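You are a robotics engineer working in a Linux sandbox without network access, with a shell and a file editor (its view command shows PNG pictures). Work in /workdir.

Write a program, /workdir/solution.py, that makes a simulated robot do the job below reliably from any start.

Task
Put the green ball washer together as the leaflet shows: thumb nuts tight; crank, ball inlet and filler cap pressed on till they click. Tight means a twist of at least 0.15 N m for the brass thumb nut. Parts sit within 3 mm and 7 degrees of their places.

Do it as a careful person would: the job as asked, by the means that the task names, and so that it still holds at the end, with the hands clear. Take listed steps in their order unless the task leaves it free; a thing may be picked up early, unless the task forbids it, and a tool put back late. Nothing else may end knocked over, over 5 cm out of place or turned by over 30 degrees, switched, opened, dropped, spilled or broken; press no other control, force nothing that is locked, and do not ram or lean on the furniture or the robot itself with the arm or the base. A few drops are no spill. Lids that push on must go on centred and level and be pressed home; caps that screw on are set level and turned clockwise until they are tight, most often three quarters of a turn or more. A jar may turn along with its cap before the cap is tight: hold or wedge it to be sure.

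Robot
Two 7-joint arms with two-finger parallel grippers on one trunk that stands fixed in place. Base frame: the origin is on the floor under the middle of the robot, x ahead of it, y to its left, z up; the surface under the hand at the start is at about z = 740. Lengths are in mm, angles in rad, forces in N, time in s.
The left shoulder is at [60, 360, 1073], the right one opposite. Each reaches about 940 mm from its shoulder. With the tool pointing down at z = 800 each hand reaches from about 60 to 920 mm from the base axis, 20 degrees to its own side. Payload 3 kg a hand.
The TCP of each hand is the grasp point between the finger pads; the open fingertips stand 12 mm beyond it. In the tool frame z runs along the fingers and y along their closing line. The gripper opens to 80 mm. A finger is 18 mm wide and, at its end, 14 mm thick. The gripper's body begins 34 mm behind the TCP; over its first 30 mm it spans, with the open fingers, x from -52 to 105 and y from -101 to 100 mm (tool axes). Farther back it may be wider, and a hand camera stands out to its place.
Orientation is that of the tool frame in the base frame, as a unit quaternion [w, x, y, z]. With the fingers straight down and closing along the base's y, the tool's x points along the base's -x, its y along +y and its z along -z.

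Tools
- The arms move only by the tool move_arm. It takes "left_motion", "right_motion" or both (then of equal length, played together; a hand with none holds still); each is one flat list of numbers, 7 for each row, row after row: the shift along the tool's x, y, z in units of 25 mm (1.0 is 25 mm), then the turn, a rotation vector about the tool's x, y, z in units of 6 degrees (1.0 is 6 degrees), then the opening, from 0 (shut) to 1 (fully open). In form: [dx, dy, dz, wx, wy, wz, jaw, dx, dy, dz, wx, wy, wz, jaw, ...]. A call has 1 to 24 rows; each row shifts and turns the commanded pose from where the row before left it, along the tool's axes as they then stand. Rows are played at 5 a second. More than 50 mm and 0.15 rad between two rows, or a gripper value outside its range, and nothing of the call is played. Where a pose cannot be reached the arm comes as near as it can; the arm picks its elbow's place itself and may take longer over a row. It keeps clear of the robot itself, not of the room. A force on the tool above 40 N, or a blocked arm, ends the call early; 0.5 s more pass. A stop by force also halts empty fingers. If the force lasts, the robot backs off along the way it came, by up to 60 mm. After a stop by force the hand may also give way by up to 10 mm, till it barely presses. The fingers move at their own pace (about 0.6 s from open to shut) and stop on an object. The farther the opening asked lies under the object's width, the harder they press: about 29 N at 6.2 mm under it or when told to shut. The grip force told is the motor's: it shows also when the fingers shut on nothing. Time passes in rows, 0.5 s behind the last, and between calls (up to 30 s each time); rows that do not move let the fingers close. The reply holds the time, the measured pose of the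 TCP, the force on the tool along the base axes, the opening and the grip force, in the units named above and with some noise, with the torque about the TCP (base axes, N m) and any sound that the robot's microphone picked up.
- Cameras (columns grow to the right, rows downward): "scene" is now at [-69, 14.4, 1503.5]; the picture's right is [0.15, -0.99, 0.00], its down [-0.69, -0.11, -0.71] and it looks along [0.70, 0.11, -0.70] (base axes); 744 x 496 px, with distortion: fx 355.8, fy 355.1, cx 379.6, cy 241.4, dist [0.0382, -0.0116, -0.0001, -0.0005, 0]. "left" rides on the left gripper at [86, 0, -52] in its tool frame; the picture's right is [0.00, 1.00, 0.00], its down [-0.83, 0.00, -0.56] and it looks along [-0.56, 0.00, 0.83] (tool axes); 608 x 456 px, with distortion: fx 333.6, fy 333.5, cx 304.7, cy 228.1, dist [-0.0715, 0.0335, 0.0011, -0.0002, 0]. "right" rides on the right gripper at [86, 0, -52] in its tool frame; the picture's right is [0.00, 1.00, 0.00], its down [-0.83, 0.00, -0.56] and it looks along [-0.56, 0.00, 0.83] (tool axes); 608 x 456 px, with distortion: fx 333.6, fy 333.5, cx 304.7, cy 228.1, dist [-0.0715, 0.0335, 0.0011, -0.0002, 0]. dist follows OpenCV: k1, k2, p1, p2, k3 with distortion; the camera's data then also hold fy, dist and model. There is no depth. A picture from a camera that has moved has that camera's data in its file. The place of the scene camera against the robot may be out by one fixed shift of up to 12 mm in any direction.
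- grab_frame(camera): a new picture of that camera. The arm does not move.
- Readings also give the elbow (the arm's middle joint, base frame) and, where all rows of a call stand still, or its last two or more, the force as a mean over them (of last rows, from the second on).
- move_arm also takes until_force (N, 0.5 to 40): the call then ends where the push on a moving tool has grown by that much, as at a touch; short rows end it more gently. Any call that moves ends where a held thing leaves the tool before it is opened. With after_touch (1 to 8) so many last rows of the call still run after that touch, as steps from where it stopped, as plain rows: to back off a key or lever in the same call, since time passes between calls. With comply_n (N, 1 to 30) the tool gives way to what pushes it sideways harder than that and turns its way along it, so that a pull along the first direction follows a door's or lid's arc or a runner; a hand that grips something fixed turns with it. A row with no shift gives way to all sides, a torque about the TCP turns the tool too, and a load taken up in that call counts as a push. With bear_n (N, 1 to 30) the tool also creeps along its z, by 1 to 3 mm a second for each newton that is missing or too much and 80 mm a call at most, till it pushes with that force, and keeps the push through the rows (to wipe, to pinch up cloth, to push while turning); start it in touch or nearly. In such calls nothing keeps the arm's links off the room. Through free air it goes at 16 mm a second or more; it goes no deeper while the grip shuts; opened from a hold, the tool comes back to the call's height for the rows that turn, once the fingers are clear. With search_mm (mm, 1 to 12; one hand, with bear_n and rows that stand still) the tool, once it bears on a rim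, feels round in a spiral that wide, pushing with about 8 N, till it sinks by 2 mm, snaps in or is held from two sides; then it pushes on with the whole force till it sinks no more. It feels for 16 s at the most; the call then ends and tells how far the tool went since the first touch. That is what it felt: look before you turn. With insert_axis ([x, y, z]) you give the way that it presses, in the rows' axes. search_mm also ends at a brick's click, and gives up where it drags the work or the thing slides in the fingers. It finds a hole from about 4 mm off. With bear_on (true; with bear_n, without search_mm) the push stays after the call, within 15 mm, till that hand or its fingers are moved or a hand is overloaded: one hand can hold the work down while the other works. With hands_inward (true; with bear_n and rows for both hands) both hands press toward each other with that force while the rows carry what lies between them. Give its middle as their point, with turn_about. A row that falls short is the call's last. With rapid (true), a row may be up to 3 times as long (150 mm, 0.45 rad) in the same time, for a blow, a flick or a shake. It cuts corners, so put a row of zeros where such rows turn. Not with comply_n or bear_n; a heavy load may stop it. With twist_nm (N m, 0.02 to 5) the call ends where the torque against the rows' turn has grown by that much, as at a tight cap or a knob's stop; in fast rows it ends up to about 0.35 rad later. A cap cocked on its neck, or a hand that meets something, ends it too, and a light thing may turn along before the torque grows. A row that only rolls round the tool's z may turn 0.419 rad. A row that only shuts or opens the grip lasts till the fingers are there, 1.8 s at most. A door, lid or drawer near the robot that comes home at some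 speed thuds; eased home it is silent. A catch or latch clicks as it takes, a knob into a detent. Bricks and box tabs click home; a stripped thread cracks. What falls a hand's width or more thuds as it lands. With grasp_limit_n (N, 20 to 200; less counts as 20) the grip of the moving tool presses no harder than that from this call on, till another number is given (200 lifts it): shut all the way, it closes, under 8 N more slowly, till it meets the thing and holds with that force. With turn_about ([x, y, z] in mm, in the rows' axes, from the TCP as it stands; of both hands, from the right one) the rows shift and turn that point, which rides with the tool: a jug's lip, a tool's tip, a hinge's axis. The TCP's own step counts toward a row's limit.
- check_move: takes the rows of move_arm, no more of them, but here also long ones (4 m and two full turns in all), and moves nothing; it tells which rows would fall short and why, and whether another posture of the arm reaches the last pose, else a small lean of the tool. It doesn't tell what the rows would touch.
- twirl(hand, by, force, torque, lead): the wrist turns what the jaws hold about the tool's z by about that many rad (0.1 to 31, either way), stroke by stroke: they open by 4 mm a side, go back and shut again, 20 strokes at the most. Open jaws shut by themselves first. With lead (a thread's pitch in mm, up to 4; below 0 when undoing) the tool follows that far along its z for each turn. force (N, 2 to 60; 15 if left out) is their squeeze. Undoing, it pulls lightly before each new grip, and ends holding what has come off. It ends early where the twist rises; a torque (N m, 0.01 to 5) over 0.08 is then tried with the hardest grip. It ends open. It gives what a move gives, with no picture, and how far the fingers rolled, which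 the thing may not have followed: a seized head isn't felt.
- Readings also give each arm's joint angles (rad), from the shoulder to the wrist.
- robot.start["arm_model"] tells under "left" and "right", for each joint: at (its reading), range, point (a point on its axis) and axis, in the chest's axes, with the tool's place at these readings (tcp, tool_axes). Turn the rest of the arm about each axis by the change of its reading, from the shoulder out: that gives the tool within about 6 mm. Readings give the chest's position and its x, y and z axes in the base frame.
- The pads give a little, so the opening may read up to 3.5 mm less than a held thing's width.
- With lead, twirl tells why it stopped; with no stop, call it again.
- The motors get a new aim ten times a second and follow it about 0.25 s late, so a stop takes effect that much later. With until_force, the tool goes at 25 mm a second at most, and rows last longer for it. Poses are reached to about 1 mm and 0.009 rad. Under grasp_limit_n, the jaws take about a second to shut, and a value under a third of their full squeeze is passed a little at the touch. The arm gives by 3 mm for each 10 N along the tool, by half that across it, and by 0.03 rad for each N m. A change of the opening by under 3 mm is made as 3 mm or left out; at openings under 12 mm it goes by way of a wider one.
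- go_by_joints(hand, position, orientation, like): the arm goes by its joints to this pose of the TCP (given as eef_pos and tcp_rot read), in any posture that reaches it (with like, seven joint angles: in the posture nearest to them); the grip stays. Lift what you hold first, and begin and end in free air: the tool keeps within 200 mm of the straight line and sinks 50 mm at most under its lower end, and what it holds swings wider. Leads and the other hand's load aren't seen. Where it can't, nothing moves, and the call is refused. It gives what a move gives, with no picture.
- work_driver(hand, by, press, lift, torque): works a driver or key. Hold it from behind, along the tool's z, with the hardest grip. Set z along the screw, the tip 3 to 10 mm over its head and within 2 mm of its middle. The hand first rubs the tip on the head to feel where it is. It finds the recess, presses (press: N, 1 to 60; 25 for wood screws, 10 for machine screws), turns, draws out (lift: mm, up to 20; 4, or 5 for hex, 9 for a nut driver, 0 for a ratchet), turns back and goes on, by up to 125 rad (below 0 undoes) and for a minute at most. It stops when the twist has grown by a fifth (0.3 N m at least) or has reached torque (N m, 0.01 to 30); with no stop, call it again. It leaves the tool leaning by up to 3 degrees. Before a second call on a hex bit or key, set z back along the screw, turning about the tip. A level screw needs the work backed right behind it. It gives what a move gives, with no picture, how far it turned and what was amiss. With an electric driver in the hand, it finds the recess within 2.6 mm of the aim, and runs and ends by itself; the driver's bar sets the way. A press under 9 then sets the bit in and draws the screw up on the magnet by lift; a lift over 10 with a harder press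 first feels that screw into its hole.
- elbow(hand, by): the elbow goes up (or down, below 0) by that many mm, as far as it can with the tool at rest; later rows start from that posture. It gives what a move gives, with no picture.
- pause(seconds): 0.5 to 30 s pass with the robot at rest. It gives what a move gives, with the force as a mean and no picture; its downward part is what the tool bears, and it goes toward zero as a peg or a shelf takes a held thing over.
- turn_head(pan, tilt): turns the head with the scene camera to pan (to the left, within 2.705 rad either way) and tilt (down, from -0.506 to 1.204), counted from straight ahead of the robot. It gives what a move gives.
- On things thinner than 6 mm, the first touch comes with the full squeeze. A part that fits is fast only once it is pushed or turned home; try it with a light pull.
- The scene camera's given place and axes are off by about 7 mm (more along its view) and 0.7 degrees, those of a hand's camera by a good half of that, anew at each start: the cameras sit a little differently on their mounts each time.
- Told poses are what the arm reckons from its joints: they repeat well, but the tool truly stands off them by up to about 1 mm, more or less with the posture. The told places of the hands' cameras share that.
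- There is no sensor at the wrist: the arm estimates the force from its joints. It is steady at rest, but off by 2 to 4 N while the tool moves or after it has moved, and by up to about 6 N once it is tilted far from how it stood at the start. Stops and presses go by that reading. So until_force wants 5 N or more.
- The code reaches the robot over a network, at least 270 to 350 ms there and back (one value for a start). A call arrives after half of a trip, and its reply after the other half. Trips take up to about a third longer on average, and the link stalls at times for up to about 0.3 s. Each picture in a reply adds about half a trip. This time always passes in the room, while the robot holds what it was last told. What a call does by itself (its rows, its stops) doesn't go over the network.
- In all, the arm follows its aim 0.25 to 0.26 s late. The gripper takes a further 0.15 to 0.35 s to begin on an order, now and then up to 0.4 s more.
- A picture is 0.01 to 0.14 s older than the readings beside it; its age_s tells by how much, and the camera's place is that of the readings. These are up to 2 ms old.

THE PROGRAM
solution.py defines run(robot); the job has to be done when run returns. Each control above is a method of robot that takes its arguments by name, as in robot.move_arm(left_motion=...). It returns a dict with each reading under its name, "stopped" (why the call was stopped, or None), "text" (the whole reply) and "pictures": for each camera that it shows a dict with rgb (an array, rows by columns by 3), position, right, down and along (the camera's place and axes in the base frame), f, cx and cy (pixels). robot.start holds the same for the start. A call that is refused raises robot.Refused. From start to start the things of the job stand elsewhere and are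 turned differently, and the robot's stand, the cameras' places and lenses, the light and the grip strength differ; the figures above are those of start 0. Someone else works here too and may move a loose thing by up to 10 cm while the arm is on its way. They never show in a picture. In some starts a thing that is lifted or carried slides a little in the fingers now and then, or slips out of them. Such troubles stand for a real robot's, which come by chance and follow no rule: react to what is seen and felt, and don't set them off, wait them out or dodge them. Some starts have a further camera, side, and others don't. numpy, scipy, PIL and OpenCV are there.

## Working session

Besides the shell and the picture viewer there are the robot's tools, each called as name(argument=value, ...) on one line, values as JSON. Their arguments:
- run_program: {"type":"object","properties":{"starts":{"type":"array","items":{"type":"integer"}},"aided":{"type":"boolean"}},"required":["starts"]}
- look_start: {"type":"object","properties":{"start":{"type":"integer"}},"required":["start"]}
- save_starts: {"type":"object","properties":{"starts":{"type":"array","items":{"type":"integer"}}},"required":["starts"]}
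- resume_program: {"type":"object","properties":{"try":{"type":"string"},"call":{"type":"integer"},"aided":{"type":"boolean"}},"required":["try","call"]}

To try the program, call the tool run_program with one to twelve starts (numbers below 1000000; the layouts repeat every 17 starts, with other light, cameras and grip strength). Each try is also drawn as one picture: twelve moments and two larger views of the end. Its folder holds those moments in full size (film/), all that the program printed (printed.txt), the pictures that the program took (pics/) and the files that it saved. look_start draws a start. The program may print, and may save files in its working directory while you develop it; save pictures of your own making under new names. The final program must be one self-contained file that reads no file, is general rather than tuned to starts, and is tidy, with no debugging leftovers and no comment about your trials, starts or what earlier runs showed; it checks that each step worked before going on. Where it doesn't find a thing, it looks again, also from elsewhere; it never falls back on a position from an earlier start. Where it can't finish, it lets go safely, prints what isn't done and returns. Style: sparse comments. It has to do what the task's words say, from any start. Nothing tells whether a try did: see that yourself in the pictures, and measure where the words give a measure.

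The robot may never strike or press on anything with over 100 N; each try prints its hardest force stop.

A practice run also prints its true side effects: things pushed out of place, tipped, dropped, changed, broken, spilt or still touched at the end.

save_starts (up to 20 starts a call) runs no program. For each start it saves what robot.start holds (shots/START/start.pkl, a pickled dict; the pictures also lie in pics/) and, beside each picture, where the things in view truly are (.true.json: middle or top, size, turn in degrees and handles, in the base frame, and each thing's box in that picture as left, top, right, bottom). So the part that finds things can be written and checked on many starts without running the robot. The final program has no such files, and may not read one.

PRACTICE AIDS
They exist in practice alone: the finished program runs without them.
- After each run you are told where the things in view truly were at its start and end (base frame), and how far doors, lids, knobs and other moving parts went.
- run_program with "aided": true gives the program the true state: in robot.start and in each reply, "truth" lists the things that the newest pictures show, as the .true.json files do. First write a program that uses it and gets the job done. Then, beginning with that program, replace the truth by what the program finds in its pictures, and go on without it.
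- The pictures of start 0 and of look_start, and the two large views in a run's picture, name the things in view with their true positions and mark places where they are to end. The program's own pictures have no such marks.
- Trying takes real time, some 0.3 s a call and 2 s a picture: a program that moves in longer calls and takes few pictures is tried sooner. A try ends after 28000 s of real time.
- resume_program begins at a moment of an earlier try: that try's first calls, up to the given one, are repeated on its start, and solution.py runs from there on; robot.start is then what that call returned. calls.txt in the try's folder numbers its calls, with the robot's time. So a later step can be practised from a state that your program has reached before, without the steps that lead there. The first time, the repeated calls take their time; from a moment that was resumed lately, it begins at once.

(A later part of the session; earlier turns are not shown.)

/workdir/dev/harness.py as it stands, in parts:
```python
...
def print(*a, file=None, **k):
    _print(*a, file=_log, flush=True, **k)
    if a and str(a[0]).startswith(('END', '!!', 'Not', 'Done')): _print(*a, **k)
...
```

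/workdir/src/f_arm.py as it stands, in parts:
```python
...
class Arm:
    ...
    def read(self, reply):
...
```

```bash
cd /workdir; cat src/i_job.py
```

```text
# ---------------------------------------------------------------- handling parts

class Job:
    def __init__(self, robot):
        self.bench = Bench(robot)
        self.seats = leaflet_order()

    def prepare(self):
        bench = self.bench
        bench.find_fixtures()
        for arm in bench.arms[::-1]:
            bench.calibrate(arm)
            bench.survey(arm, 0, 2)
        for arm in bench.arms:
            bench.survey(arm, 2, None)

    def home(self, seat, out=0.0):
        return self.bench.tub.pose @ shift(*out * seat.way) @ seat.pose

    # ------------------------------------------------------------ taking and leaving

    def fetch(self, plan):
        """Looks closely at a plan's part and picks it up. Tells whether it was still there."""
        bench, arm, grip, kind = self.bench, plan.arm, plan.grip, plan.thing.kind
        hover = shift(z=max(45, bench.level + CLEAR + 16 - plan.start.tool[2, 3])) @ plan.start.tool
        arm.jaw = min(80, grip.width + 12)
        bench.travel(arm, hover)
        expected, seen = plan.thing.middle, bench.observe(arm)
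        if plan.thing in bench.things and plan.thing not in seen:
            raise Trouble(f'the {kind.name} is hidden from the hand')
        thing = next((t for t in seen if t.kind is kind and np.linalg.norm(t.middle - expected) < 10), None)
        pose = thing and kind.nearest(thing.pose, plan.start.pose)
        if thing is None or angle(pose, plan.start.pose) > 12:
            bench.blind.append(plan.start.tool)
            return False
        tool = pose @ grip.pose
        cloud = bench.cloud(thing)
        if room_for(bench, tool, arm.jaw, cloud)[1] < 1.5 or not arm.wrist_passes(cloud, (hover - tool)[2, 3]):
            raise Trouble(f'there is no room to take the {kind.name}')
        arm.move(placed(tool, (*tool[:2, 3], arm.aim[2, 3])), 30)
        low = apply(tool, arm.hand.corners)[:, 2].min() < bench.level + 1.6
        if arm.feel(shift(z=3 * low) @ tool, 10) > 3:
            arm.move(hover, 40)
            raise Trouble(f'the hand met something at the {kind.name}')
        if low:
            arm.feel(shift(z=-2) @ tool, 6, 5)
        arm.set_jaw(0)
        if not (8 if grip.skewed else grip.width - 5) < arm.opening < grip.width + 3:
            arm.set_jaw(grip.width + 12)
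            arm.move(hover, 40)
            raise Trouble(f'the fingers missed the {kind.name}')
        held = inv(arm.pose) @ pose
        arm.held, arm.grip, thing.state = thing, between(held, placed(inv(grip.pose), held[:3, 3]), 0.5), 'held'
        arm.grip[1, 3] = inv(grip.pose)[1, 3]
        arm.width, arm.least = grip.width, 2 if grip.skewed else 0.7 * grip.width - 1
        arm.origin, arm.first_look = Way(0, pose, arm.aim, False), None
        if plan.stop.seated:
            self.check_grip(arm, bench.look(arm))
        arm.rise(hover[2, 3] + 25 - arm.aim[2, 3])
        if plan.stop.seated:
            self.check_grip(arm, bench.look(arm))
        return True

    def check_grip(self, arm, view):
        """Measures how the held part sits in the fingers. Its height in them is known, unless it has slid."""
        thing, solid, tool = arm.held, arm.held.kind.solid, inv(arm.mount)
        up, was = inv(view.pose)[:3, 2], tool @ arm.grip
        about = pose_of(apply(was, solid.middle), np.c_[np.cross(tool[:3, 1], up), tool[:3, 1], up])

        def fit(move, slack):
            T, share = fit_pose(view, thing, about @ move @ inv(about) @ was, slack, (7, 5, 3, 2, 2), about @ move)
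            return share + likeness(view, thing, solid, T), T

        # The heavy roller sags in the fingers, and a plate that is held by its edges is not squared up by them.
        sag, skew = 1.5 if thing.kind is ROLLER else 0.03, 2 if thing.kind in (PAD, SIGN) else 0.3
        score, T = fit(UPRIGHT, (1.5, 0.3, sag, 0.3, 0.5, skew))
        arm.first_look = arm.first_look or score
        moved = np.linalg.norm(apply(T, solid.middle) - about[:3, 3])
        if score < arm.first_look - 0.15 or score != arm.first_look and moved > 0.8:
            slid = [fit(shift(z=-slide) @ ry(swing), (0.3, 0.3, 2, 0.3, 3, 0.3)) for slide in range(0, 19, 3) for swing in (0, -8, 8)]
            score, T = max([(score, T), *slid], key=lambda f: f[0])
            print('   SLID', P6(inv(about) @ T @ inv(was) @ about), round(score, 2), 'first', round(arm.first_look, 2))  #dbg
            note(view, thing, T, 'slid')  #dbg
            if score < 0.7 * arm.first_look or angle(T, was) > 10:
                raise Trouble(f'the {thing.kind.name} has shifted in the fingers')
        arm.grip = arm.mount @ T
        view.blockers[-1] = (thing, solid, T)

    def let_go(self, arm, pose, state):
        thing, arm.held = arm.held, None
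        if thing.rest and pose is not arm.origin.pose:
            self.bench.leave_rest(thing)
        thing.pose, thing.state, thing.range = pose, state, np.inf

    def set_down(self, arm, way):
        bench, kind = self.bench, arm.held.kind
        bench.travel(arm, shift(z=CLEAR + 10) @ way.tool)
        if way is not arm.origin:
            bench.observe(arm)
            if arm.hand.clearance(shift(z=3) @ way.tool, bench.cloud(), -np.inf) < 1:
                raise Trouble(f'there is no room to set the {kind.name} down')
        arm.feel(shift(z=3) @ way.tool, 10)
        arm.feel(shift(z=-4) @ arm.aim, 6, 5)
        self.let_go(arm, way.pose, 'loose')
        arm.set_jaw(arm.width + 12)
        arm.rise(CLEAR)
        if kind.stands[0].pose[2, :3] @ way.pose[2, :3] < 0.9 or kind.stands[0].rest:
            bench.upset.add(kind)

    def tidy(self, seat=None):
        """Clears up after a step that went wrong: notes where a part slipped out, or puts it back."""
        bench = self.bench
        for arm in bench.arms:
            if arm.held and not arm.lost_grip():
                arm.origin = arm.origin._replace(tool=arm.origin.pose @ inv(arm.grip))
                self.set_down(arm, arm.origin)
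            elif arm.held:
                thing = arm.held
                self.let_go(arm, arm.pose @ arm.grip, 'seated')
                arm.rise(30)
                reach = 16 if thing.kind is ROLLER else 6
                if seat and seat.way[2] and np.linalg.norm((thing.middle - apply(self.home(seat), thing.kind.solid.middle))[:2]) < reach:
                    thing.pose, seat.thing, seat.arm = self.home(seat), thing, arm
                else:
                    bench.lose(thing)

    def drag_out(self, thing):
        """Slides a part out of a tight corner under the fingertips; tells whether there was a way to."""
        way = way_out(self.bench, thing)
        if way is None:
            return False
        arm, tool, step = way
        print('DRAG', arm.name, P6(tool @ DOWN), step)  #dbg
        arm.jaw = 0
        self.bench.travel(arm, shift(z=8) @ tool)
        arm.feel(shift(z=-4) @ tool, 8, 5)
        start = arm.pose
        arm.feel(shift(z=-1.5) @ arm.aim, 15, 5)
        arm.feel(shift(*step - 2 * Z) @ tool, 20)
        thing.pose = shift(*(arm.pose - start)[:2, 3]) @ thing.pose
        arm.rise(CLEAR)
        return True

    def shove(self, place):
        """Drags the washer to a place by its rim or, once that is covered, by the lid's block or the ball inlet."""
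        bench = self.bench
        handles = [(way.cost, *key, inv(bench.tub.pose) @ way.tool) for t in bench.assembly() if t.kind in (TUB, LID, INLET)
                   for key, way in ways_to(bench, t.kind, t.pose, bench.cloud(t), t.kind.grips).items()]
        if not handles:
            raise Trouble('there is no hold on the washer')
        _, arm, grip, hold = min(handles, key=lambda handle: handle[0])
        bench.refind_washer(arm)
        arm.jaw = min(80, grip.width + 12)
        bench.travel(arm, bench.tub.pose @ hold)
        arm.set_jaw(0)
        start = arm.pose
        if arm.opening > 2:
            step = (place - bench.tub.pose)[:3, 3]
            arm.feel(shift(*step + 5 * unit(step)) @ arm.aim, 36, 12)
        bench.move_washer(shift(*(arm.pose - start)[:2, 3]))
        arm.set_jaw(grip.width + 12)
        arm.rise(40)
        bench.refind_washer(arm)

    def put_washer_back(self):
        bench = self.bench
        if bench.place is not None and distance(bench.tub.pose, bench.place) < 15:
            bench.place = None
        if bench.place is not None and slides_freely(bench, bench.place):
            self.shove(bench.place)
            return False
        return True

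    # ------------------------------------------------------------ fitting

    def enter(self, arm, seat):
        """Brings the held part into its seat as far as it goes lightly; returns how far it is from home."""
        bench = self.bench
        way = bench.tub.pose[:3, :3] @ seat.way

        def tool(out, aside=0 * Z):
            return shift(*bench.tub.pose[:3, :3] @ aside) @ self.home(seat, out) @ inv(arm.grip)

        def left():
            return (arm.pose - tool(0))[:3, 3] @ way

        def lookout():
            return shift(z=70 * (1 - seat.way[2])) @ tool(seat.entry + 10)

        bench.travel(arm, lookout())
        for attempt in range(3):
            for _ in range(3):
                view = bench.look(arm)
                self.check_grip(arm, view)
                if seat.kind is not LID and not bench.track_washer(view, seat.pose[:3, 3]):
                    bench.refind_washer(arm)
                    bench.travel(arm, lookout())
                elif distance(lookout(), arm.pose) > 2.5 or angle(lookout(), arm.pose) > 1.5:
                    arm.move(lookout(), 25)
                else:
                    break
            arm.line_up(tool(seat.entry + 3, seat.asides[seat.tries % len(seat.asides)]), way)
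            seat.tries += 1
            rise = max(room_for(bench, tool(0), arm.width + 6, bench.cloud(), seat.drop)[0], seat.gap)
            goal = shift(*way * (rise - seat.entry - 3)) @ arm.aim
            near = shift(*9 * way) @ goal
            arm.play(line(arm.aim, near, 25) + line(near, goal, 10), touching=True, until_force=8)
            print('   rise', rise, 'left', round(left(), 1))  #dbg
            if left() > max(rise + 2.5, seat.short) and seat.kind is not ROLLER:
                arm.search(-way, 3 + attempt)
                print('   SEARCHED', (arm.pose - tool(0))[:3, 3])  #dbg
                arm.feel(shift(*way * (rise - left())) @ arm.aim, 8, 10)
            beside = np.linalg.norm(np.cross((arm.pose - tool(0))[:3, 3], way)) > (8 if seat.kind is LID else 4.8)
            if left() < max(rise + 2.5, seat.short) and not beside:
                return left()
            arm.move(shift(*way * (seat.entry + 10 - left())) @ arm.aim, 25)
        raise Trouble(f'the {seat.name} does not go in')

    def insert(self, arm, seat):
        bench, arm.clicked = self.bench, False
        left = self.enter(arm, seat)
        if seat.kind is NUT and left < 2.5:
            arm.rise(seat.entry + 10)
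            arm.grip, arm.origin = arm.grip @ NUT.flip, arm.origin._replace(pose=arm.origin.pose @ NUT.flip)
            raise Trouble('the thumb nut finds no thread, so it is upside down')
        if seat.kind is CRANK and not arm.clicked:
            self.squeeze_on(arm)
        elif seat.press and not arm.clicked:
            arm.feel(shift(z=-22) @ arm.aim, 25, 10)
            print('   pressed', (arm.pose @ arm.grip - self.home(seat))[:3, 3], arm.clicked)  #dbg
        seat.thing, seat.arm, seat.fast = arm.held, arm, seat.press and arm.clicked
        self.let_go(arm, self.home(seat), 'seated')
        if seat.kind is NUT and arm.pose[2, 2] < -0.998:
            seat.fast = self.screw(arm, seat, left)
        arm.set_jaw(arm.width + 6)
        arm.rise(seat.entry + 25 - left)

    def squeeze_on(self, arm):
        """Presses the held crank on while the left hand backs the far end of the axle, so that the tub stays."""
        bench, helper = self.bench, self.bench.arms[0]
        way = bench.tub.pose[:3, 1]
        back = bench.tub.pose @ shift(0, 61, 67.4) @ rz(90) @ ry(35) @ DOWN @ shift(-9, 0, -12)
        helper.jaw = 0
        bench.travel(helper, shift(*9 * way) @ back, alone=False)
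        helper.feel(shift(*-3 * way) @ back, 5, 8)
        for force in (16, 25, 33):
            if not arm.clicked:
                arm.feel(shift(*24 * way) @ arm.aim, force, 6)
                print('   pressed', force, (inv(bench.tub.pose) @ arm.pose @ arm.grip)[:3, 3], arm.clicked)  #dbg
        helper.move(shift(*9 * way) @ helper.aim, 25)
        helper.rise(70)
        if not arm.clicked:
            arm.feel(shift(*-28 * way) @ arm.aim, 30)
            raise Trouble('the crank does not click')

    def inspect(self, seat):
        """The pose in which a part is seen at its seat. That it sits wrongly is only believed from a second view."""
        bench, arm, thing, solid = self.bench, seat.arm, seat.thing, seat.kind.solid

        def fit(guess, doubt):
            T = view.local(guess)
            about = placed(view.local(bench.tub.pose), apply(T, solid.middle))
            T, share = fit_pose(view, thing, T, (*0.5 + 2.5 * np.abs(seat.way), 1, 1, 1), (5, 3, 2), about)
            return share + likeness(view, thing, solid, T) - doubt, view.pose @ T

        for yaw in (None, 0, 60, -60):
            thing.pose = self.home(seat)
            if yaw is None or bench.stand_off(arm, thing.middle, 190, yaw):
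                view = bench.look(arm)
                if not bench.track_washer(view, seat.pose[:3, 3]) and yaw == 0:
                    bench.refind_washer(arm)
                    continue
                fits = [fit(self.home(seat, out), 0.004 * out) for out in np.arange(0, max(seat.drop, seat.short) + 5, 4)]
                fits += [fit(bench.tub.pose @ seat.usual @ fault, 0.06) for fault in seat.faults]
                score, pose = max(fits, key=lambda f: f[0])
                if seat.kind is UPPER and UPPER in bench.upset:
                    pose = face_groove(view, thing, pose)
                note(view, thing, view.local(pose), 'seat')  #dbg
                print('   seated', round(score, 2), P6(inv(self.home(seat) @ shift(*solid.middle)) @ pose @ shift(*solid.middle)), seat.fast, np.round([f[0] for f in fits[len(fits) - len(seat.faults):]], 2))  #dbg
                if seat.fast or score > 1.3 and (yaw is not None or self.in_line(seat, pose)):
                    return pose
        bench.lose(thing)
        seat.thing = None
        raise Trouble(f'the {seat.name} is not in its seat')

    def height(self, seat, pose):
        """How far out of its seat a part stands at a pose."""
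        middle = seat.kind.solid.middle
        return (apply(pose, middle) - apply(self.home(seat), middle)) @ self.bench.tub.pose[:3, :3] @ seat.way

    def in_line(self, seat, pose):
        home = self.home(seat)
        return angle(seat.kind.nearest(pose, home), home) < 3.2 and self.height(seat, pose) > -3.3

    def secure(self, seat):
        """Sees that a part is home, pressing or turning it if need be. One that stays out counts as loose again."""
        fastened = seat.press or seat.kind is NUT
        for force in (28, 36, 0) if seat.press else (10, 15, 0):
            pose = self.inspect(seat)
            out, in_line = self.height(seat, pose), self.in_line(seat, pose)
            if seat.fast or in_line and out < 2.2 and not (fastened and force):
                seat.done = True
                return
            if not force or not in_line and not fastened or seat.kind is ROLLER:
                break
            if seat.kind is NUT:
                self.screw_on(seat, max(out, 0))
            else:
                self.push(seat, force, max(out, 0))
        seat.thing.pose, seat.thing.state = pose, 'loose'
        raise Trouble(f'the {seat.name} does not sit right')

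    def push(self, seat, force, out):
        """Presses a part home with the fingertips."""
        arm, thing = seat.arm, seat.thing
        corners = apply(thing.pose, seat.kind.solid.corners)
        top = corners[corners[:, 2] > corners[:, 2].max() - 0.5].mean(0)
        tool = placed(thing.pose @ inv(arm.grip), top) @ shift(z=-12)
        arm.jaw, arm.clicked = 41 if seat.kind is INLET else 0, False
        self.bench.travel(arm, shift(z=out + 12) @ tool)
        arm.feel(shift(z=-15 if seat.press else 0) @ tool, force, 10)
        print('   PUSHED', (arm.pose - tool)[:3, 3], arm.clicked)  #dbg
        seat.fast = seat.press and arm.clicked
        arm.rise(out + 32)
        arm.set_jaw(60)

    def screw_on(self, seat, high):
        """Takes hold of a nut that is on its stud, with the hand that suits best, and tightens it."""
        bench = self.bench
        ways = ways_to(bench, NUT, self.home(seat), bench.cloud(seat.thing), NUT.grips, seat)
        (arm, _), way = min(ways.items(), key=lambda item: item[1].cost)
        seat.arm, arm.jaw, arm.grip = arm, 32, inv(way.tool) @ self.home(seat)
        bench.travel(arm, shift(z=high + 18) @ way.tool)
        bench.track_washer(bench.look(arm), seat.pose[:3, 3])
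        arm.feel(self.home(seat, high) @ inv(arm.grip), 8)
        seat.fast = self.screw(arm, seat, high)
        arm.set_jaw(28)
        arm.rise(35)

    def screw(self, arm, seat, high):
        """Turns a nut down its stud, stroke by stroke; tells whether it got tight."""
        nut = arm.pose @ arm.grip
        axis, start = shift(*nut[:3, 3]), placed(arm.pose, (*arm.pose[:2, 3], (self.home(seat) @ inv(arm.grip))[2, 3]))

        def tool(turned, down):
            return shift(z=max(high - down, 1)) @ axis @ rz(turned) @ inv(axis) @ start

        def stroke(stop, step, lead):
            turns = np.linspace(now, stop, 1 + int(np.ceil(abs(stop - now) / step)))
            return [tool(turned, down + lead * (now - turned) / 360) for turned in turns]

        first, last = swing_of(self.bench, arm, lambda turned: tool(turned, high), seat.thing)
        print('   swing', first, last)  #dbg
        now, down, pries = 0, 0.0, 0
        while down < high + 3 and first - last >= 50 and pries < 2:
            if now - last < min(90, first - last):
                arm.jaw = 30
                if arm.play([arm.aim] + stroke(first, 21, 0)[1:], rapid=True):
                    break
                now = first
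            arm.jaw, stop = 0, last
            if down < high:
                stop = max(last, now - 360 * (high + 0.1 - down))
                if arm.play([arm.aim] + stroke(stop, 21, 1)[1:], touching=True, rapid=True):
                    break
            else:
                pries += self.count_pries(arm, stroke(stop, 11, 1), 2 - pries)
            if arm.opening < 15:
                return False
            now, down = stop, down + (now - stop) / 360
        return pries == 2

    @staticmethod
    def count_pries(arm, poses, most):
        """Turns on in small steps. Once a nut holds out against the full grip, each of its corners pries the fingers apart."""
        least, pries = np.inf, 0
        for pose in poses:
            if pries < most and least > 15:
                arm.play([pose], touching=True, rapid=True)
                print('      M', arm.moment[2], arm.opening)  #dbg
                pries, least = (pries + 1, arm.opening) if arm.opening > least + 0.5 else (pries, min(least, arm.opening))
        return pries

    # ------------------------------------------------------------ the whole job

    def make_way(self, seat):
        """Moves the washer aside if that lets a hand get at a part; tells whether it did."""
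        place = better_place(self.bench, seat)
        if place is not None:
            self.shove(place)
            self.bench.shunned.clear()
        return place is not None

    def carry(self, seat):
        """Takes a part to its seat, or one stage nearer to it."""
        bench = self.bench
        if seat.kind in bench.missing() and seat.searches < 2:
            bench.seek(seat.kind)
            seat.searches += seat.kind in bench.missing()
        if not bench.loose(seat.kind):
            raise (Trouble if seat.searches < 2 else Stuck)(f'no {seat.kind.name} was found')
        plan = plan_for(bench, seat)
        if (plan is None or plan.grip.skewed and bench.shunned.total() >= 8) and self.make_way(seat):
            return
        if plan is None:
            seat.dead_ends += 1
            if seat.dead_ends > 5 or seat.dead_ends > 1 and not any(self.drag_out(thing) for thing in bench.loose(seat.kind)):
                raise Stuck(f'there is no way to bring the {seat.kind.name} to its seat')
            bench.look_anew(seat.kind)
            return
        try:
            if plan.stop.seated:
                seat.pose = inv(bench.tub.pose) @ plan.stop.pose
            # The lid in the hand hides the tub, which is therefore looked at before.
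            if seat.kind is LID:
                bench.refind_washer(plan.arm)
            if self.fetch(plan):
                self.insert(plan.arm, seat) if plan.stop.seated else self.set_down(plan.arm, plan.stop)
        except Trouble:
            if not (plan.arm.held and plan.arm.lost_grip()):
                bench.shunned[plan.arm, plan.grip] += 4
            raise

    def install(self, seat):
        self.tidy(seat)
        if not (seat.thing and seat.thing.state == 'seated'):
            self.carry(seat)
        if seat.thing and seat.thing.state == 'seated':
            self.secure(seat)
        return seat.done

    def assemble(self):
        if not keep_trying(self.prepare, 3):
            raise Stuck('the table could not be surveyed')
        for seat in self.seats:
            self.bench.shunned.clear()
            if not keep_trying(lambda: self.install(seat), 24):
                raise Stuck(f'the {seat.name} could not be fitted')
            keep_trying(self.put_washer_back, 2)

    def lay_down(self, arm):
        """Lowers a part that cannot be put back till it rests on whatever is below, and lets go."""
        lowest = apply(arm.aim @ arm.grip, arm.held.kind.solid.corners)[:, 2].min()
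        arm.feel(shift(z=self.bench.level - lowest) @ arm.aim, 6)
        self.let_go(arm, arm.pose @ arm.grip, 'loose')
        arm.set_jaw(arm.width + 12)
        arm.rise(CLEAR)

    def withdraw(self):
        keep_trying(self.tidy, 2)
        for arm in self.bench.arms:
            if arm.held:
                self.lay_down(arm)
        keep_trying(self.put_washer_back, 2)
        for arm in self.bench.arms:
            self.bench.park(arm)


def keep_trying(step, tries):
    """Runs a step till it neither meets trouble nor returns False; tells whether it got through."""
    for _ in range(tries):
        try:
            if step() is not False:
                return True
        except (Trouble, ValueError, cv2.error) as trouble:
            print(f'Trouble: {trouble}.')
            if not isinstance(trouble, Trouble): print('!!', traceback.format_exc()[-900:])  #dbg
    return False


def run(robot):
    job = Job(robot)
    try:
        job.assemble()
    except Stuck as stuck:
        print(f'Stopped: {stuck}.')
    keep_trying(job.withdraw, 3)
    undone = [seat.name for seat in job.seats if not seat.done]
    unsure = [seat.name for seat in job.seats if seat.done and (seat.press or seat.kind is NUT) and not seat.fast]
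    if undone:
        print('Not fitted: ' + ', '.join(undone) + '.')
    if unsure:
        print('In place, but not felt tight or heard to click: ' + ', '.join(unsure) + '.')
    if not undone and not unsure:
        print('Done: the ball washer is put together.')
```

```bash
cd /workdir; cat src/g_bench.py
```

```text
# ---------------------------------------------------------------- the bench

CLEAR = 85.0    # above this height no loose part stands in the way


class Bench:
    """What is known of the table, and the looking and moving that go by it."""

    def __init__(self, robot):
        self.robot = robot
        self.arms = [Arm(robot, 'left'), Arm(robot, 'right')]
        self.level = 740.0
        self.things, self.mistakes, self.ground, self.blind = [], [], [], []
        self.upset, self.shunned = set(), Counter()
        self.tub = self.leaflet = None
        self.place = None    # where the washer belongs, while it is moved aside

    def standing(self):
        return [t for t in self.things if t.state != 'held'] + [t.rest for t in self.things if t.rest]

    def loose(self, kind):
        return [t for t in self.things if t.kind is kind and t.state == 'loose']

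    def assembly(self):
        return [t for t in self.things if t is self.tub or t.state == 'seated']

    def washer(self):
        """The tub, and the lid once it is on."""
        return [t for t in self.assembly() if t.kind in (TUB, LID)]

    def cloud(self, *but):
        clouds = [apply(t.pose, t.kind.solid.cloud) for t in self.standing() if t not in but]
        return np.concatenate(clouds + [np.zeros((0, 3))]).astype(np.float32)

    def leave_rest(self, thing):
        self.things.append(thing.rest)
        thing.rest = None

    def lose(self, thing):
        self.things.remove(thing)
        self.mistakes.append((thing.kind, thing.middle))
        self.upset.add(thing.kind)

    # ------------------------------------------------------------ moving

    def tracks(self, arm, goal):
        """Ways over the table to a goal, the best first. A part is carried round the open tub, not over it."""
        ends = np.array([arm.aim[:2, 3], goal[:2, 3]])
        if not arm.held or arm.held.kind is LID or len(self.washer()) > 1:
            return [ends]
        ring = apply(self.tub.pose, np.array([(0, -90, 0), (-125, -85, 0), (-125, 85, 0), (0, 90, 0)]))

        def cost(track):
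            points = np.concatenate([np.linspace(a, b, 40) for a, b in zip(track, track[1:])])
            x, y, _ = np.abs(apply(inv(self.tub.pose), np.c_[points, points[:, 0]])).T
            return np.linalg.norm(np.diff(points, axis=0), axis=1) @ np.where((x < 95) & (y < 62), 9, 1)[1:] + 40 * len(track)

        detours = [np.r_[ends[:1], ring[a:b, :2][::way], ends[1:]] for b in range(5) for a in range(b) for way in (1, -1)]
        return [track for track in sorted(detours, key=cost)[:4] if cost(track) < cost(ends)] + [ends]

    def route(self, arm, goal):
        """Waypoints up and across, to above a goal, that keep the hand clear of everything known and suit the joints."""
        hand, cloud, ends, rough = arm.hand, self.cloud(), (arm.aim[2, 3], goal[2, 3]), []
        for track, turns in product(self.tracks(arm, goal), arm.chain.turnings(arm.aim, goal)):
            for height in self.level + np.arange(CLEAR, 400, 15):
                way = waypoints(track, np.maximum(height, ends), turns)
                poses = way[:1] + [T for leg in zip(way, way[1:]) for T in line(*leg, 39, 20)[::-2][::-1]]
                if all(hand.clearance(T, cloud, self.level + CLEAR - 24) > 18 for T in poses):
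                    q, costs = arm.chain.solve(poses)
                    if arm.chain.clearance(q, cloud) > 22:
                        strain = np.isinf(costs[1:-1]).sum() + 4 * (np.abs(np.diff(q, axis=0)) > 0.7).sum()
                        if not strain:
                            return way
                        rough.append((strain, way))
                        break
        if not rough:
            raise Trouble('no free way for the arm')
        print('   ROUGH', [r[0] for r in rough])  #dbg
        return min(rough, key=lambda entry: entry[0])[1]

    def travel(self, arm, goal, alone=True):
        for other in self.arms:
            if alone and other is not arm:
                self.park(other)
        arm.parked = False
        for again in (True, False):
            way = self.route(arm, goal)
            poses = line(arm.aim, way[0], 90) if distance(arm.aim, way[0]) > 1 else []
            stopped = arm.play(poses + [T for leg in zip(way, way[1:]) for T in line(*leg, 170)])
            if stopped != 'fell short' or not again:
                break
            self.unwind(arm)
        if stopped:
            raise Trouble('the arm did not get there')
        if distance(way[-1], goal) > 1 and arm.feel(goal) > 4:
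            arm.move(shift(z=30) @ arm.aim, 40)
            raise Trouble('something is in the way')

    def parking(self, arm):
        return shift(430, 470 * arm.side, self.level + 280) @ DOWN

    def park(self, arm):
        if not arm.parked:
            way = [arm.aim, *self.route(arm, self.parking(arm)), self.parking(arm)]
            if arm.play([T for leg in zip(way, way[1:]) if not np.allclose(*leg) for T in line(*leg, 150)]) == 'fell short':
                self.unwind(arm)
                arm.move(self.parking(arm))
            arm.parked = True

    def unwind(self, arm):
        """Frees an arm that has run into the ends of its joints: well up, then by the joints into the usual posture."""
        arm.move(shift(z=max(0, self.level + 310 - arm.aim[2, 3])) @ arm.aim, 60)
        goals = [between(self.parking(arm), shift(*arm.pose[:3, 3]) @ DOWN, part) @ rz(yaw) for yaw in (0, 60, -60) for part in (0, 0.5, 1)]
        if arm.pose[2, 3] < self.level + 250 or not any(arm.swing(goal) for goal in goals):
            raise Trouble('the arm is at the ends of its joints')

    def stand_off(self, arm, target, reach, yaw=0.0, lean=10.0):
        """Takes the camera to look at a point from about that distance and heading."""
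        hand, cloud = arm.hand, self.cloud()
        ways = sorted(((turned, leaned, farther) for turned in spread(90, 15) for leaned in spread(30, 10) for farther in (0, 50)),
                      key=lambda w: abs(w[0]) + abs(w[1]) + w[2])
        poses = []
        for turned, leaned, farther in ways:
            camera = rz(yaw + turned) @ ry(lean + leaned) @ DOWN @ arm.mount
            poses.append(placed(camera, target - (reach + farther) * camera[:3, 2]) @ inv(arm.mount))
        for pose, q, cost in zip(poses, *arm.chain.solve(poses)):
            if cost < 8 and hand.clearance(pose, cloud, self.level + CLEAR - 24) > 20 and arm.chain.clearance(q, cloud) > 28:
                self.travel(arm, pose)
                return True
        return False

    # ------------------------------------------------------------ looking

    def look(self, arm):
        view = View(self.robot.grab_frame(camera=arm.name)['pictures'][arm.name], self.level, arm.hue)
        view.pose = shift(*arm.bias) @ view.told @ arm.camera_error
        self.list_blockers(arm, view)
        return view

    def list_blockers(self, arm, view):
        tool = inv(arm.mount)
        view.blockers = [(arm, FINGER, tool @ rz(side) @ shift(y=arm.opening / 2)) for side in (0, 180)]
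        view.blockers += [(t, t.kind.solid, view.local(t.pose)) for t in self.standing()]
        if arm.held:
            view.blockers.append((arm.held, arm.held.kind.solid, tool @ arm.grip))

    def find_fixtures(self):
        """The tub and the leaflet, roughly, from the head."""
        for arm in self.arms:
            self.park(arm)
        for pan in (None, 0.0, 0.4, -0.4):
            if pan is not None:
                self.robot.turn_head(pan=pan, tilt=0.75)
            view = View(self.robot.grab_frame(camera='scene')['pictures']['scene'], self.level)
            pose = find_tub(view)
            if pose is not None:
                self.tub = Thing(TUB, pose, 'fixed')
                self.leaflet = Thing(LEAFLET, find_leaflet(view, self.tub), 'fixed')
                self.things = [self.tub, self.leaflet]
                return
        raise Trouble('the tub was not found')

    def sight_washer(self, view):
        """Likely poses of the tub within some centimetres of where it is thought to be."""
        bodies, masks, T = self.washer(), tub_masks(view), self.tub.pose
        pieces = [(t.kind.solid, inv(T) @ t.pose) for t in bodies]
        for reach, yaws in ((110, spread(16, 4)), (20, spread(4, 1))):
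            T = max((slide_pose(view, pieces, T @ rz(yaw), masks, ((-reach, -reach), (reach, reach))) for yaw in yaws),
                    key=lambda t: t[0])[1]
        view.blockers = [blocker for blocker in view.blockers if blocker[0] not in self.assembly()]
        found = []
        for rise in (0, -3, 3) if len(bodies) == 1 else (0,):
            poses = T @ twists(spread(9, 1.5), spread(9, 1.5), rise, 0, 0, spread(4, 0.8))
            scores = edge_scores(view, None, pieces[-1][0], view.local(poses @ pieces[-1][1]))
            found.append(poses[scores.argmax()])
        return found

    def find_fingers(self, arm, views):
        """Where the hand's camera sits, roughly, by how it sees the open fingers."""
        told = arm.mount @ inv(arm.camera_error)
        errors = twists(spread(12, 0.8), spread(12, 0.8), spread(21, 1.5), 0, 0, 0)
        for view in views:
            view.blockers = []
        scores = sum(edge_scores(view, arm, FINGER_MARKS, inv(told @ errors)) for view in views)
        sightings = [(view, arm, FINGER_MARKS, lambda x: inv(told @ twist(x))) for view in views]
        x, _ = max((fit_edges(sightings, (8, 8, 12, 0.2, 0.2, 0.4), (4, 3, 2), [*errors[k, :3, 3], 0, 0, 0])
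                    for k in np.argsort(-scores)[:20]), key=lambda fit: sum(fit[1]))
        arm.camera_error, arm.mount = twist(x), told @ twist(x)
        for view in views:
            view.pose = view.told @ arm.camera_error
            self.list_blockers(arm, view)

    def place_tub(self, pose):
        self.leaflet.pose, self.tub.pose = shift(*(pose - self.tub.pose)[:3, 3]) @ self.leaflet.pose, pose

    def calibrate(self, arm):
        """Learns where the hand's camera truly sits, and where the tub stands, from several views of the tub."""
        views, tubs, tools = [], [], []
        for reach, yaw, lean in ((320, 0, 15), (230, 70, 0), (240, -95, 5), (250, -170, 25), (230, 0, -10), (280, -45, 0), (280, 30, 20)):
            if len(views) < 5 and self.stand_off(arm, self.tub.middle, reach, yaw * arm.side, lean):
                view = self.look(arm)
                if not views:
                    self.find_fingers(arm, [view])
                T, share = max((fit_pose(view, self.tub, view.local(pose), (4, 4, 4, 1, 1, 2), (5, 3, 2, 2))
                                for pose in self.sight_washer(view)), key=lambda fit: fit[1])
                if share > 0.55:
                    arm.hue = view.hue
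                    views.append(view)
                    tubs.append(T)
                    tools.append(arm.pose)
                    self.place_tub(shift(*(view.pose @ T)[:2, 3], self.level) @ rz(heading(view.pose @ T)))
        if len(views) < 3:
            raise Trouble('the tub was not seen well')
        self.find_fingers(arm, views)
        self.fit_camera(arm, views, tubs, tools)
        for view in views:
            view.pose = view.told @ arm.camera_error
            self.list_blockers(arm, view)
        poses = self.leaflet.pose @ twists(spread(27, 1.5), spread(16, 2), 0, 0, 0, spread(5, 0.5))
        self.leaflet.pose = poses[sum(edge_scores(view, self.leaflet, LEAFLET.solid, view.local(poses)) for view in views).argmax()]

    def fit_camera(self, arm, views, tubs, tools):
        """Fits the camera's mount and the tub's place together, given the tub in the camera's axes and the tool for each view."""
        # The camera's told place is off the tool's by a fixed shift in the room, besides its mount.
        apart = np.concatenate([(tool - view.told)[:3, 3] for tool, view in zip(tools, views)] + [np.zeros(3)])
        terms = [np.c_[np.eye(3), tool[:3, :3]] for tool in tools] + [np.eye(3, 6) * (0.2, 0.2, 1, 0, 0, 0)]
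        arm.bias = np.linalg.lstsq(np.concatenate(terms), apart, rcond=None)[0][:3]
        for view in views:
            view.told, view.blockers = shift(*arm.bias) @ view.told, view.blockers[:2]
        told = np.mean([inv(tool) @ view.told for tool, view in zip(tools, views)], 0)
        told = pose_of(told[:3, 3], told[:3, :3])
        corners, pads = np.array(list(np.ndindex(2, 2, 2))) * (180, 110, 100) - (90, 55, 0), np.array([45 * Y, -45 * Y])
        slack = np.array([4, 4, 6, 0.5, 0.5, 0.5, 30, 30, 2, 10])

        def tub(x):
            return self.tub.pose @ shift(*x[6:9]) @ rz(x[9])

        def misses(x):
            tub_apart = [apply(view.told @ twist(x) @ T, corners) - apply(tub(x), corners) for view, T in zip(views, tubs)]
            pads_apart = apply(told @ twist(x) @ inv(arm.mount), pads) - pads
            return np.r_[np.ravel(tub_apart), 6 * pads_apart.ravel(), x / slack]

        sightings = [(view, None, TUB.solid, lambda x, v=view: inv(v.told @ twist(x)) @ tub(x)) for view in views]
        sightings += [(view, arm, FINGER_MARKS, lambda x: inv(told @ twist(x))) for view in views]
        x, shares = fit_edges(sightings, slack, (3, 3, 2, 2), least_squares(misses, np.zeros(10), loss='soft_l1').x)
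        if np.mean(shares) < 0.65:
            raise Trouble('the views of the tub do not agree')
        arm.camera_error, arm.mount = twist(x), told @ twist(x)
        self.place_tub(tub(x))
        self.level = self.tub.pose[2, 3]

    def move_washer(self, motion):
        for thing in self.assembly():
            thing.pose = motion @ thing.pose

    def track_washer(self, view, point):
        """Brings the washer's pose up to date from a view, truest round a point on it; tells whether it was seen."""
        about = self.tub.pose @ shift(*point)
        bodies = self.washer()

        def moved(x):
            return about @ shift(*x[:2]) @ rz(x[2]) @ inv(about)

        x, shares = fit_edges([(view, t, t.kind.solid, lambda x, t=t: view.local(moved(x) @ t.pose)) for t in bodies],
                              (2, 2, 0.5), (8, 5, 3, 2, 2))
        print('     washer', x, np.round(shares, 2))  #dbg
        if max(shares) > 0.35:
            self.move_washer(moved(x))
            [note(view, t, view.local(t.pose)) for t in bodies]  #dbg
        return max(shares) > 0.35

    def refind_washer(self, arm):
        """Looks at the whole washer, which may have been pushed."""
        for yaw in (0, 60, -60):
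            if self.stand_off(arm, self.tub.middle, 300, yaw, 15):
                view = self.look(arm)
                motion = self.sight_washer(view)[0] @ inv(self.tub.pose)
                self.move_washer(motion)
                self.list_blockers(arm, view)
                if self.track_washer(view, 0 * Z):
                    return
                self.move_washer(inv(motion))

    def on_lid(self, point, margin):
        lids = [t for t in self.things if t.kind is LID and t.state != 'held']
        return any((np.abs(apply(inv(t.pose), point)[:2]) < np.add((88, 71), margin)).all() for t in lids)

    def on_table(self, point, margin):
        """Whether a part could lie on the table at a point: in reach, beside the tub and the lid, and before the leaflet."""
        x, y, _ = apply(inv(self.leaflet.pose), point)
        beside = (np.abs(apply(inv(self.tub.pose), point)[:2]) > np.subtract((95, 70), margin)).any()
        return within_reach(point, margin) and beside and not self.on_lid(point, -margin) and not (x > margin and abs(y) < 210)

    def observe(self, arm):
        """Checks the loose things that the hand's camera shows, and looks for the missing ones."""
        view = self.look(arm)
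        eye, confirmed, unsure = view.pose[:3, 3], [], []
        for thing in [t for t in self.things if t.state == 'loose']:
            solid, reach = thing.kind.solid, np.linalg.norm(thing.middle - eye)
            shown = in_sight(view, thing, solid, thing.pose) if reach < 330 else 0
            if shown > 0.7:
                pose, thing.share = settle(view, thing, solid, thing.pose, thing.kind.spins(thing.pose))
                there = thing.share > max(0.4, 0.7 - 0.45 * likeness(view, thing, solid, view.local(pose)))
                if there and reach < 1.2 * thing.range:
                    thing.pose = pose
                if there and reach / shown ** 3 > 0.75 * thing.range:
                    thing.range = min(reach / shown ** 3, thing.range)
                    confirmed.append(thing)
                else:
                    self.things.remove(thing)
                    unsure.append((thing, there))
        self.list_blockers(arm, view)
        awaited = [stand.rest for kind in self.missing() for stand in kind.stands]
        sight = Sight(view, [t for t in self.standing() if t.kind not in awaited])
        for kind in PARTS:
            confirmed += self.pick_out(sight, kind)
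            for thing, there in [entry for entry in unsure if entry[0].kind is kind]:
                twin = next((t for t in confirmed if np.linalg.norm(t.middle - thing.middle) < max(15, kind.solid.radius / 3)), None)
                if twin is None and there and kind in self.missing():
                    self.things.append(thing)
                    confirmed.append(thing)
                    sight.account(thing)
                elif twin is None:
                    self.mistakes.append((kind, thing.middle))
                elif there and twin.kind is kind and thing.share > twin.share + 0.05:
                    twin.pose, twin.rest = thing.pose, thing.rest
                elif twin.kind is kind:
                    twin.pose = kind.same_way_up(twin.pose, thing.pose)
        for thing in confirmed:
            if thing.kind is SIGN:
                face_flag(view, thing)
            if thing.kind in {LOWER, UPPER} & self.upset:
                thing.pose = face_groove(view, thing, thing.pose)
        return confirmed

    def pick_out(self, sight, kind):
        """Adds the missing parts of a kind that a sight shows well; one that was upset may lie anyhow."""
        view, found = sight.view, []
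        stands, floors = kind.stands[:1], [(self.level, self.on_table)]
        if kind in self.upset:
            stands = kind.stands
            floors += [(t.pose[2, 3] + 5, self.on_lid) for t in self.standing() if t.kind is LID]
        for _ in range(kind.count + 2):
            if kind not in self.missing():
                break
            taken = [t.middle for t in self.standing() if t.kind.count]
            matches = [match for stand in stands for floor in floors for match in spot(sight, kind, stand, *floor)
                       if all(np.linalg.norm(match.thing.middle - point) > 12 for point in taken)]
            thing, colour, share = max(matches, key=lambda m: m.colour + m.share, default=(None, 0, 0))
            spotted(view, matches)  #dbg
            if colour + share < 1.15:
                break
            reach, shown = np.linalg.norm(thing.middle - view.pose[:3, 3]), in_sight(view, None, kind.solid, thing.pose)
            doubtful = any(k is kind and np.linalg.norm(p - thing.middle) < 8 for k, p in self.mistakes)
            usual = kind.stands[0].pose[2, :3] @ kind.same_way_up(thing.pose, UPRIGHT)[2, :3] > 0.9
            if colour > 0.5 and reach < (220 if doubtful else 420) and shown > (0.7 if usual else 0.85):
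                thing.pose, thing.range, thing.share = kind.same_way_up(thing.pose, UPRIGHT), reach / shown ** 3, share
                self.things.append(thing)
                if self.on_table(thing.middle, 0) or kind is LID:
                    self.ground += [thing.middle[:2] + 12 * np.array(way) for way in ((1, 0), (-1, 0), (0, 1), (0, -1))]
                found.append(thing)
            for t in filter(None, (thing.rest, thing)):
                sight.account(t)
                view.blockers.append((t, t.kind.solid, view.local(t.pose)))
        return found

    def missing(self):
        return [kind for kind in PARTS if sum(t.kind is kind for t in self.things) < kind.count]

    def lookouts(self, arm):
        """Where to look for parts on an arm's side: point, distance and heading, the likeliest first."""
        x, y, z = self.tub.pose[:3, 3]
        for ahead, aside, reach, yaw in ((-70, 250, 290, 0), (70, 240, 290, 0), (70, 130, 240, -45), (-110, 130, 240, -30),
                                         (0, 400, 280, 0), (110, 330, 240, 30), (-120, 330, 240, 30), (-150, 0, 240, 0)):
            yield np.array([x + ahead, y + aside * arm.side, z]), reach, yaw * arm.side

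    def survey(self, arm, first, last):
        for lookout in list(self.lookouts(arm))[first:last]:
            if self.missing() and self.stand_off(arm, *lookout):
                self.observe(arm)

    def look_anew(self, kind):
        """Takes a fresh look at the loose parts of a kind, which may lie otherwise than was thought."""
        self.upset.add(kind)
        for thing in self.loose(kind):
            arm, thing.range = self.arms[int(thing.middle[1] < self.tub.pose[1, 3])], np.inf
            arm.jaw = 80
            if self.stand_off(arm, thing.middle, 200):
                self.observe(arm)

    def seek(self, kind):
        """Looks for a part that is not where it was: first close by, then everywhere."""
        near = next((point for lost, point in self.mistakes[::-1] if lost is kind), self.tub.middle)
        arms = sorted(self.arms, key=lambda arm: arm.side * (self.tub.pose[1, 3] - near[1]))
        close = [(arms[0], (np.r_[near[:2], self.level], reach, yaw * arms[0].side))
                 for reach, yaw in ((270, 0), (230, -70), (230, 70))]
        for count, (arm, lookout) in enumerate(close + [(arm, lookout) for arm in arms for lookout in self.lookouts(arm)]):
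            if kind not in self.missing():
                break
            if count:
                self.upset.add(kind)
            arm.jaw = 80
            if self.stand_off(arm, *lookout):
                self.observe(arm)
```

```bash
cd /workdir; ls runs/039_start159 runs/039_start159/film; ls runs/039_start159/pics | tr '\n' ' ' | cut -c1-3000; grep -n "rise 0.0 left" -A6 runs/039_start160/log.txt | cut -c1-200 | tail -30; python3 - <<'E'
import json
for f in ['runs/039_start159/printed.txt']:
    print(open(f).read()[:600])
E
```

```text
runs/039_start159:
calls.txt
cases.pkl
film
film.png
fits.pkl
log.txt
pics
printed.txt
solution.py
state_0059_survey.pkl
state_0079_s0.pkl
state_0097_s1.pkl
state_0120_s2.pkl
state_0155_s3.pkl
state_0188_s4.pkl
state_0253_s5.pkl
state_0288_s6.pkl

runs/039_start159/film:
00_0s.png
01_55s.png
02_118s.png
03_200s.png
04_337s.png
05_548s.png
06_857s.png
07_1061s.png
08_1312s.png
09_1618s.png
10_1996s.png
11_2388s.png
000_left.json 000_left.png 000_right.json 000_right.png 000_scene.json 000_scene.png 004_scene.json 004_scene.png 007_right.json 007_right.png 010_right.json 010_right.png 013_right.json 013_right.png 015_right.json 015_right.png 019_right.json 019_right.png 022_right.json 022_right.png 025_right.json 025_right.png 029_left.json 029_left.png 032_left.json 032_left.png 035_left.json 035_left.png 037_left.json 037_left.png 041_left.json 041_left.png 044_left.json 044_left.png 047_left.json 047_left.png 049_left.json 049_left.png 052_left.json 052_left.png 054_left.json 054_left.png 057_left.json 057_left.png 059_left.json 059_left.png 062_left.json 062_left.png 066_right.json 066_right.png 068_right.json 068_right.png 071_right.json 071_right.png 073_right.json 073_right.png 075_right.json 075_right.png 078_right.json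 078_right.png 082_left.json 082_left.png 087_left.json 087_left.png 089_left.json 089_left.png 093_left.json 093_left.png 102_left.json 102_left.png 104_left.json 104_left.png 109_left.json 109_left.png 111_left.json 111_left.png 116_left.json 116_left.png 123_left.json 123_left.png 126_left.json 126_left.png 130_right.json 130_right.png 134_right.json 134_right.png 137_right.json 137_right.png 140_right.json 140_right.png 149_right.json 149_right.png 153_right.json 153_right.png 162_right.json 162_right.png 170_left.json 170_left.png 174_left.json 174_left.png 177_left.json 177_left.png 180_left.json 180_left.png 189_left.json 189_left.png 192_right.json 192_right.png 197_right.json 197_right.png 201_right.json 201_right.png 203_right.json 203_right.png 208_right.json 208_right.png 215_right.json 215_right.png 217_right.json 217_right.png 225_right.json 225_right.png 227_right.json 227_right.png 231_right.json 231_right.png 233_right.json 233_right.png 238_right.json 238_right.png 240_right.json 240_right.png 244_right.json 244_right.png 248_right.json 248_right.png 251_right.json 251_right.png 257_right.json 257_right.png 264_right.json 264_right.png 266_right.json 266_right.png 273_right.json 273_right.png 280_right.json 280_right.png 284_right.json 284_right.png 286_right.json 286_right.png 289_right.json 289_right.png 295_right.json 295_right.png 298_right.json 298_right.png 305_right.json 305_right.png 311_right.json 311_right.png 316_right.json 316_right.png 318_right.json 318_right.png 322_right.json 322_right.png 332_right.json 332_right.png 336_right.json 336_right.png 340_right.json 340_right.png 342_right.json 342_right.png 344_right.json 344_right.png 346_right.json 346_right.png 364_right.json 364_right.png 368_right.json 368_right.png 370_right.json 370_right.png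 372_right.json 372_right.png 374_right.json 374_right.png 401_right.json 401_right.png 405_right.json 405_right.png 407_right.json 407_right.png 409_right.json 409_right.png 411_right.json 411_right.png 413_right.json 413_right.png 429_right.json 429_right.png 433_right.json 433_right.png 435_right.json 435_right.png 437_right.json 437_right.png 456_right.json 
652-   swing 70.0 -170.0
653-  #405 977s move l n10 [794.9, 88.3, 867.5] F[0.6, -0.7, -1.5]  o19.6 g43.9 q3 1.1 {'rapid': True} 
654-  #406 981s move l n13 [796.8, 89.1, 867.1] F[-0.5, 0.4, -0.6]  o29.6 g0.1 q3 0.7 {'rapid': True} 
655-  #407 985s move l n13 [794.4, 88.6, 866.6] F[-2.7, 0.2, 1.0]  o20.5 g43.8 q3 1.1 {'rapid': True} 
656-  #408 989s move l n13 [796.9, 89.2, 865.8] F[-0.3, -0.6, -0.4]  o30.6 g0.1 q3 0.7 {'rapid': True} 
657-  #409 993s move l n13 [793.9, 88.3, 865.5] F[-4.0, 0.7, -0.1]  o20.8 g43.7 q3 1.1 {'rapid': True} 
--
717:   rise 0.0 left 1.6
718-  #451 1094s move l n11 [775.2, 150.3, 860.5] F[-4.1, 0.4, 1.2]  o28.3 g44.4 q3 0.8 {'until_force': 25} heard: snap stopped in row 8 (left hand): TOUCH
719-   pressed [-0.9   0.17  0.1 ] True
720-  #452 1096s move l n1 [775.2, 150.3, 860.4] F[0.8, -0.1, -1.0]  o36.4 g0.0 q3 0.8  
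721-  #453 1097s move l n5 [776.3, 150.6, 890.4] F[0.0, 0.3, 0.4]  o36.4 g0.1 q3 0.8  
722-  #454 pic left
723-     washer [-0.29 -0.13  0.01] [0.   0.79]
--
804:   rise 0.0 left 7.4
805-  #509 1257s move l n3 [673.2, 149.7, 865.1] F[0.5, -0.7, 0.9]  o56.8 g43.3 q3 0.8 {'bear_n': 6, 'search_mm': 3, 'insert_axis': [0.005533240176036933, 0.00013762784650143804, 0.9999846820385451]} 
806-   SEARCHED [-1.38 -0.18  2.18]
807-  #510 1259s move l n2 [673.5, 149.4, 864.9] F[0.1, -0.4, 4.6]  o56.8 g43.8 q3 0.8 {'until_force': 8} 
808-  #511 1261s move l n11 [673.2, 149.5, 863.8] F[-0.3, -0.1, 2.1]  o56.8 g43.1 q3 0.8 {'until_force': 25} heard: snap stopped in row 8 (left hand): TOUCH
809-   pressed [-1.47 -0.4   0.88] True
810-  #512 1262s move l n1 [673.3, 149.7, 862.6] F[0.0, -1.3, -0.6]  o63.8 g0.0 q3 0.8  
--
839:   rise 0.0 left 0.1
840-  #531 1298s move l n1 [725.8, 149.7, 910.1] F[-0.9, 0.0, -0.6]  o66.2 g0.0 q3 0.7  
841-  #532 1300s move l n8 [725.3, 149.7, 955.1] F[0.0, 0.0, -1.8]  o66.2 g0.0 q3 0.8  
842-  #533 pic left
843-     washer [ 0.07 -0.26 -0.01] [0.   0.74]
844-   seated 1.92 [0.2 0.2 1.1 | -0.1 0.8 -0.0] False []
845-  #534 1305s move l n17 [430.0, 469.6, 1021.4] F[1.9, -1.4, -0.5]  o66.2 g0.1 q3 0.6  
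Not fitted ['crank', 'lid', 'near right thumb nut', 'near left thumb nut', 'far left thumb nut', 'far right thumb nut', 'filler cap', 'ball inlet', 'sign'] unsure []
TROUBLES ['the upper bearing slipped out of the fingers', 'the upper bearing slipped out of the fingers', 'something is in the way', 'the crank does not click', 'something is in the way', 'something is in the way', 'something is in the way', 'something is in the way', 'something is in the way', 'something is in the way', 'something is in the way', 'something is in the way', 'something is in the way', 'something is in the way', 'so
```

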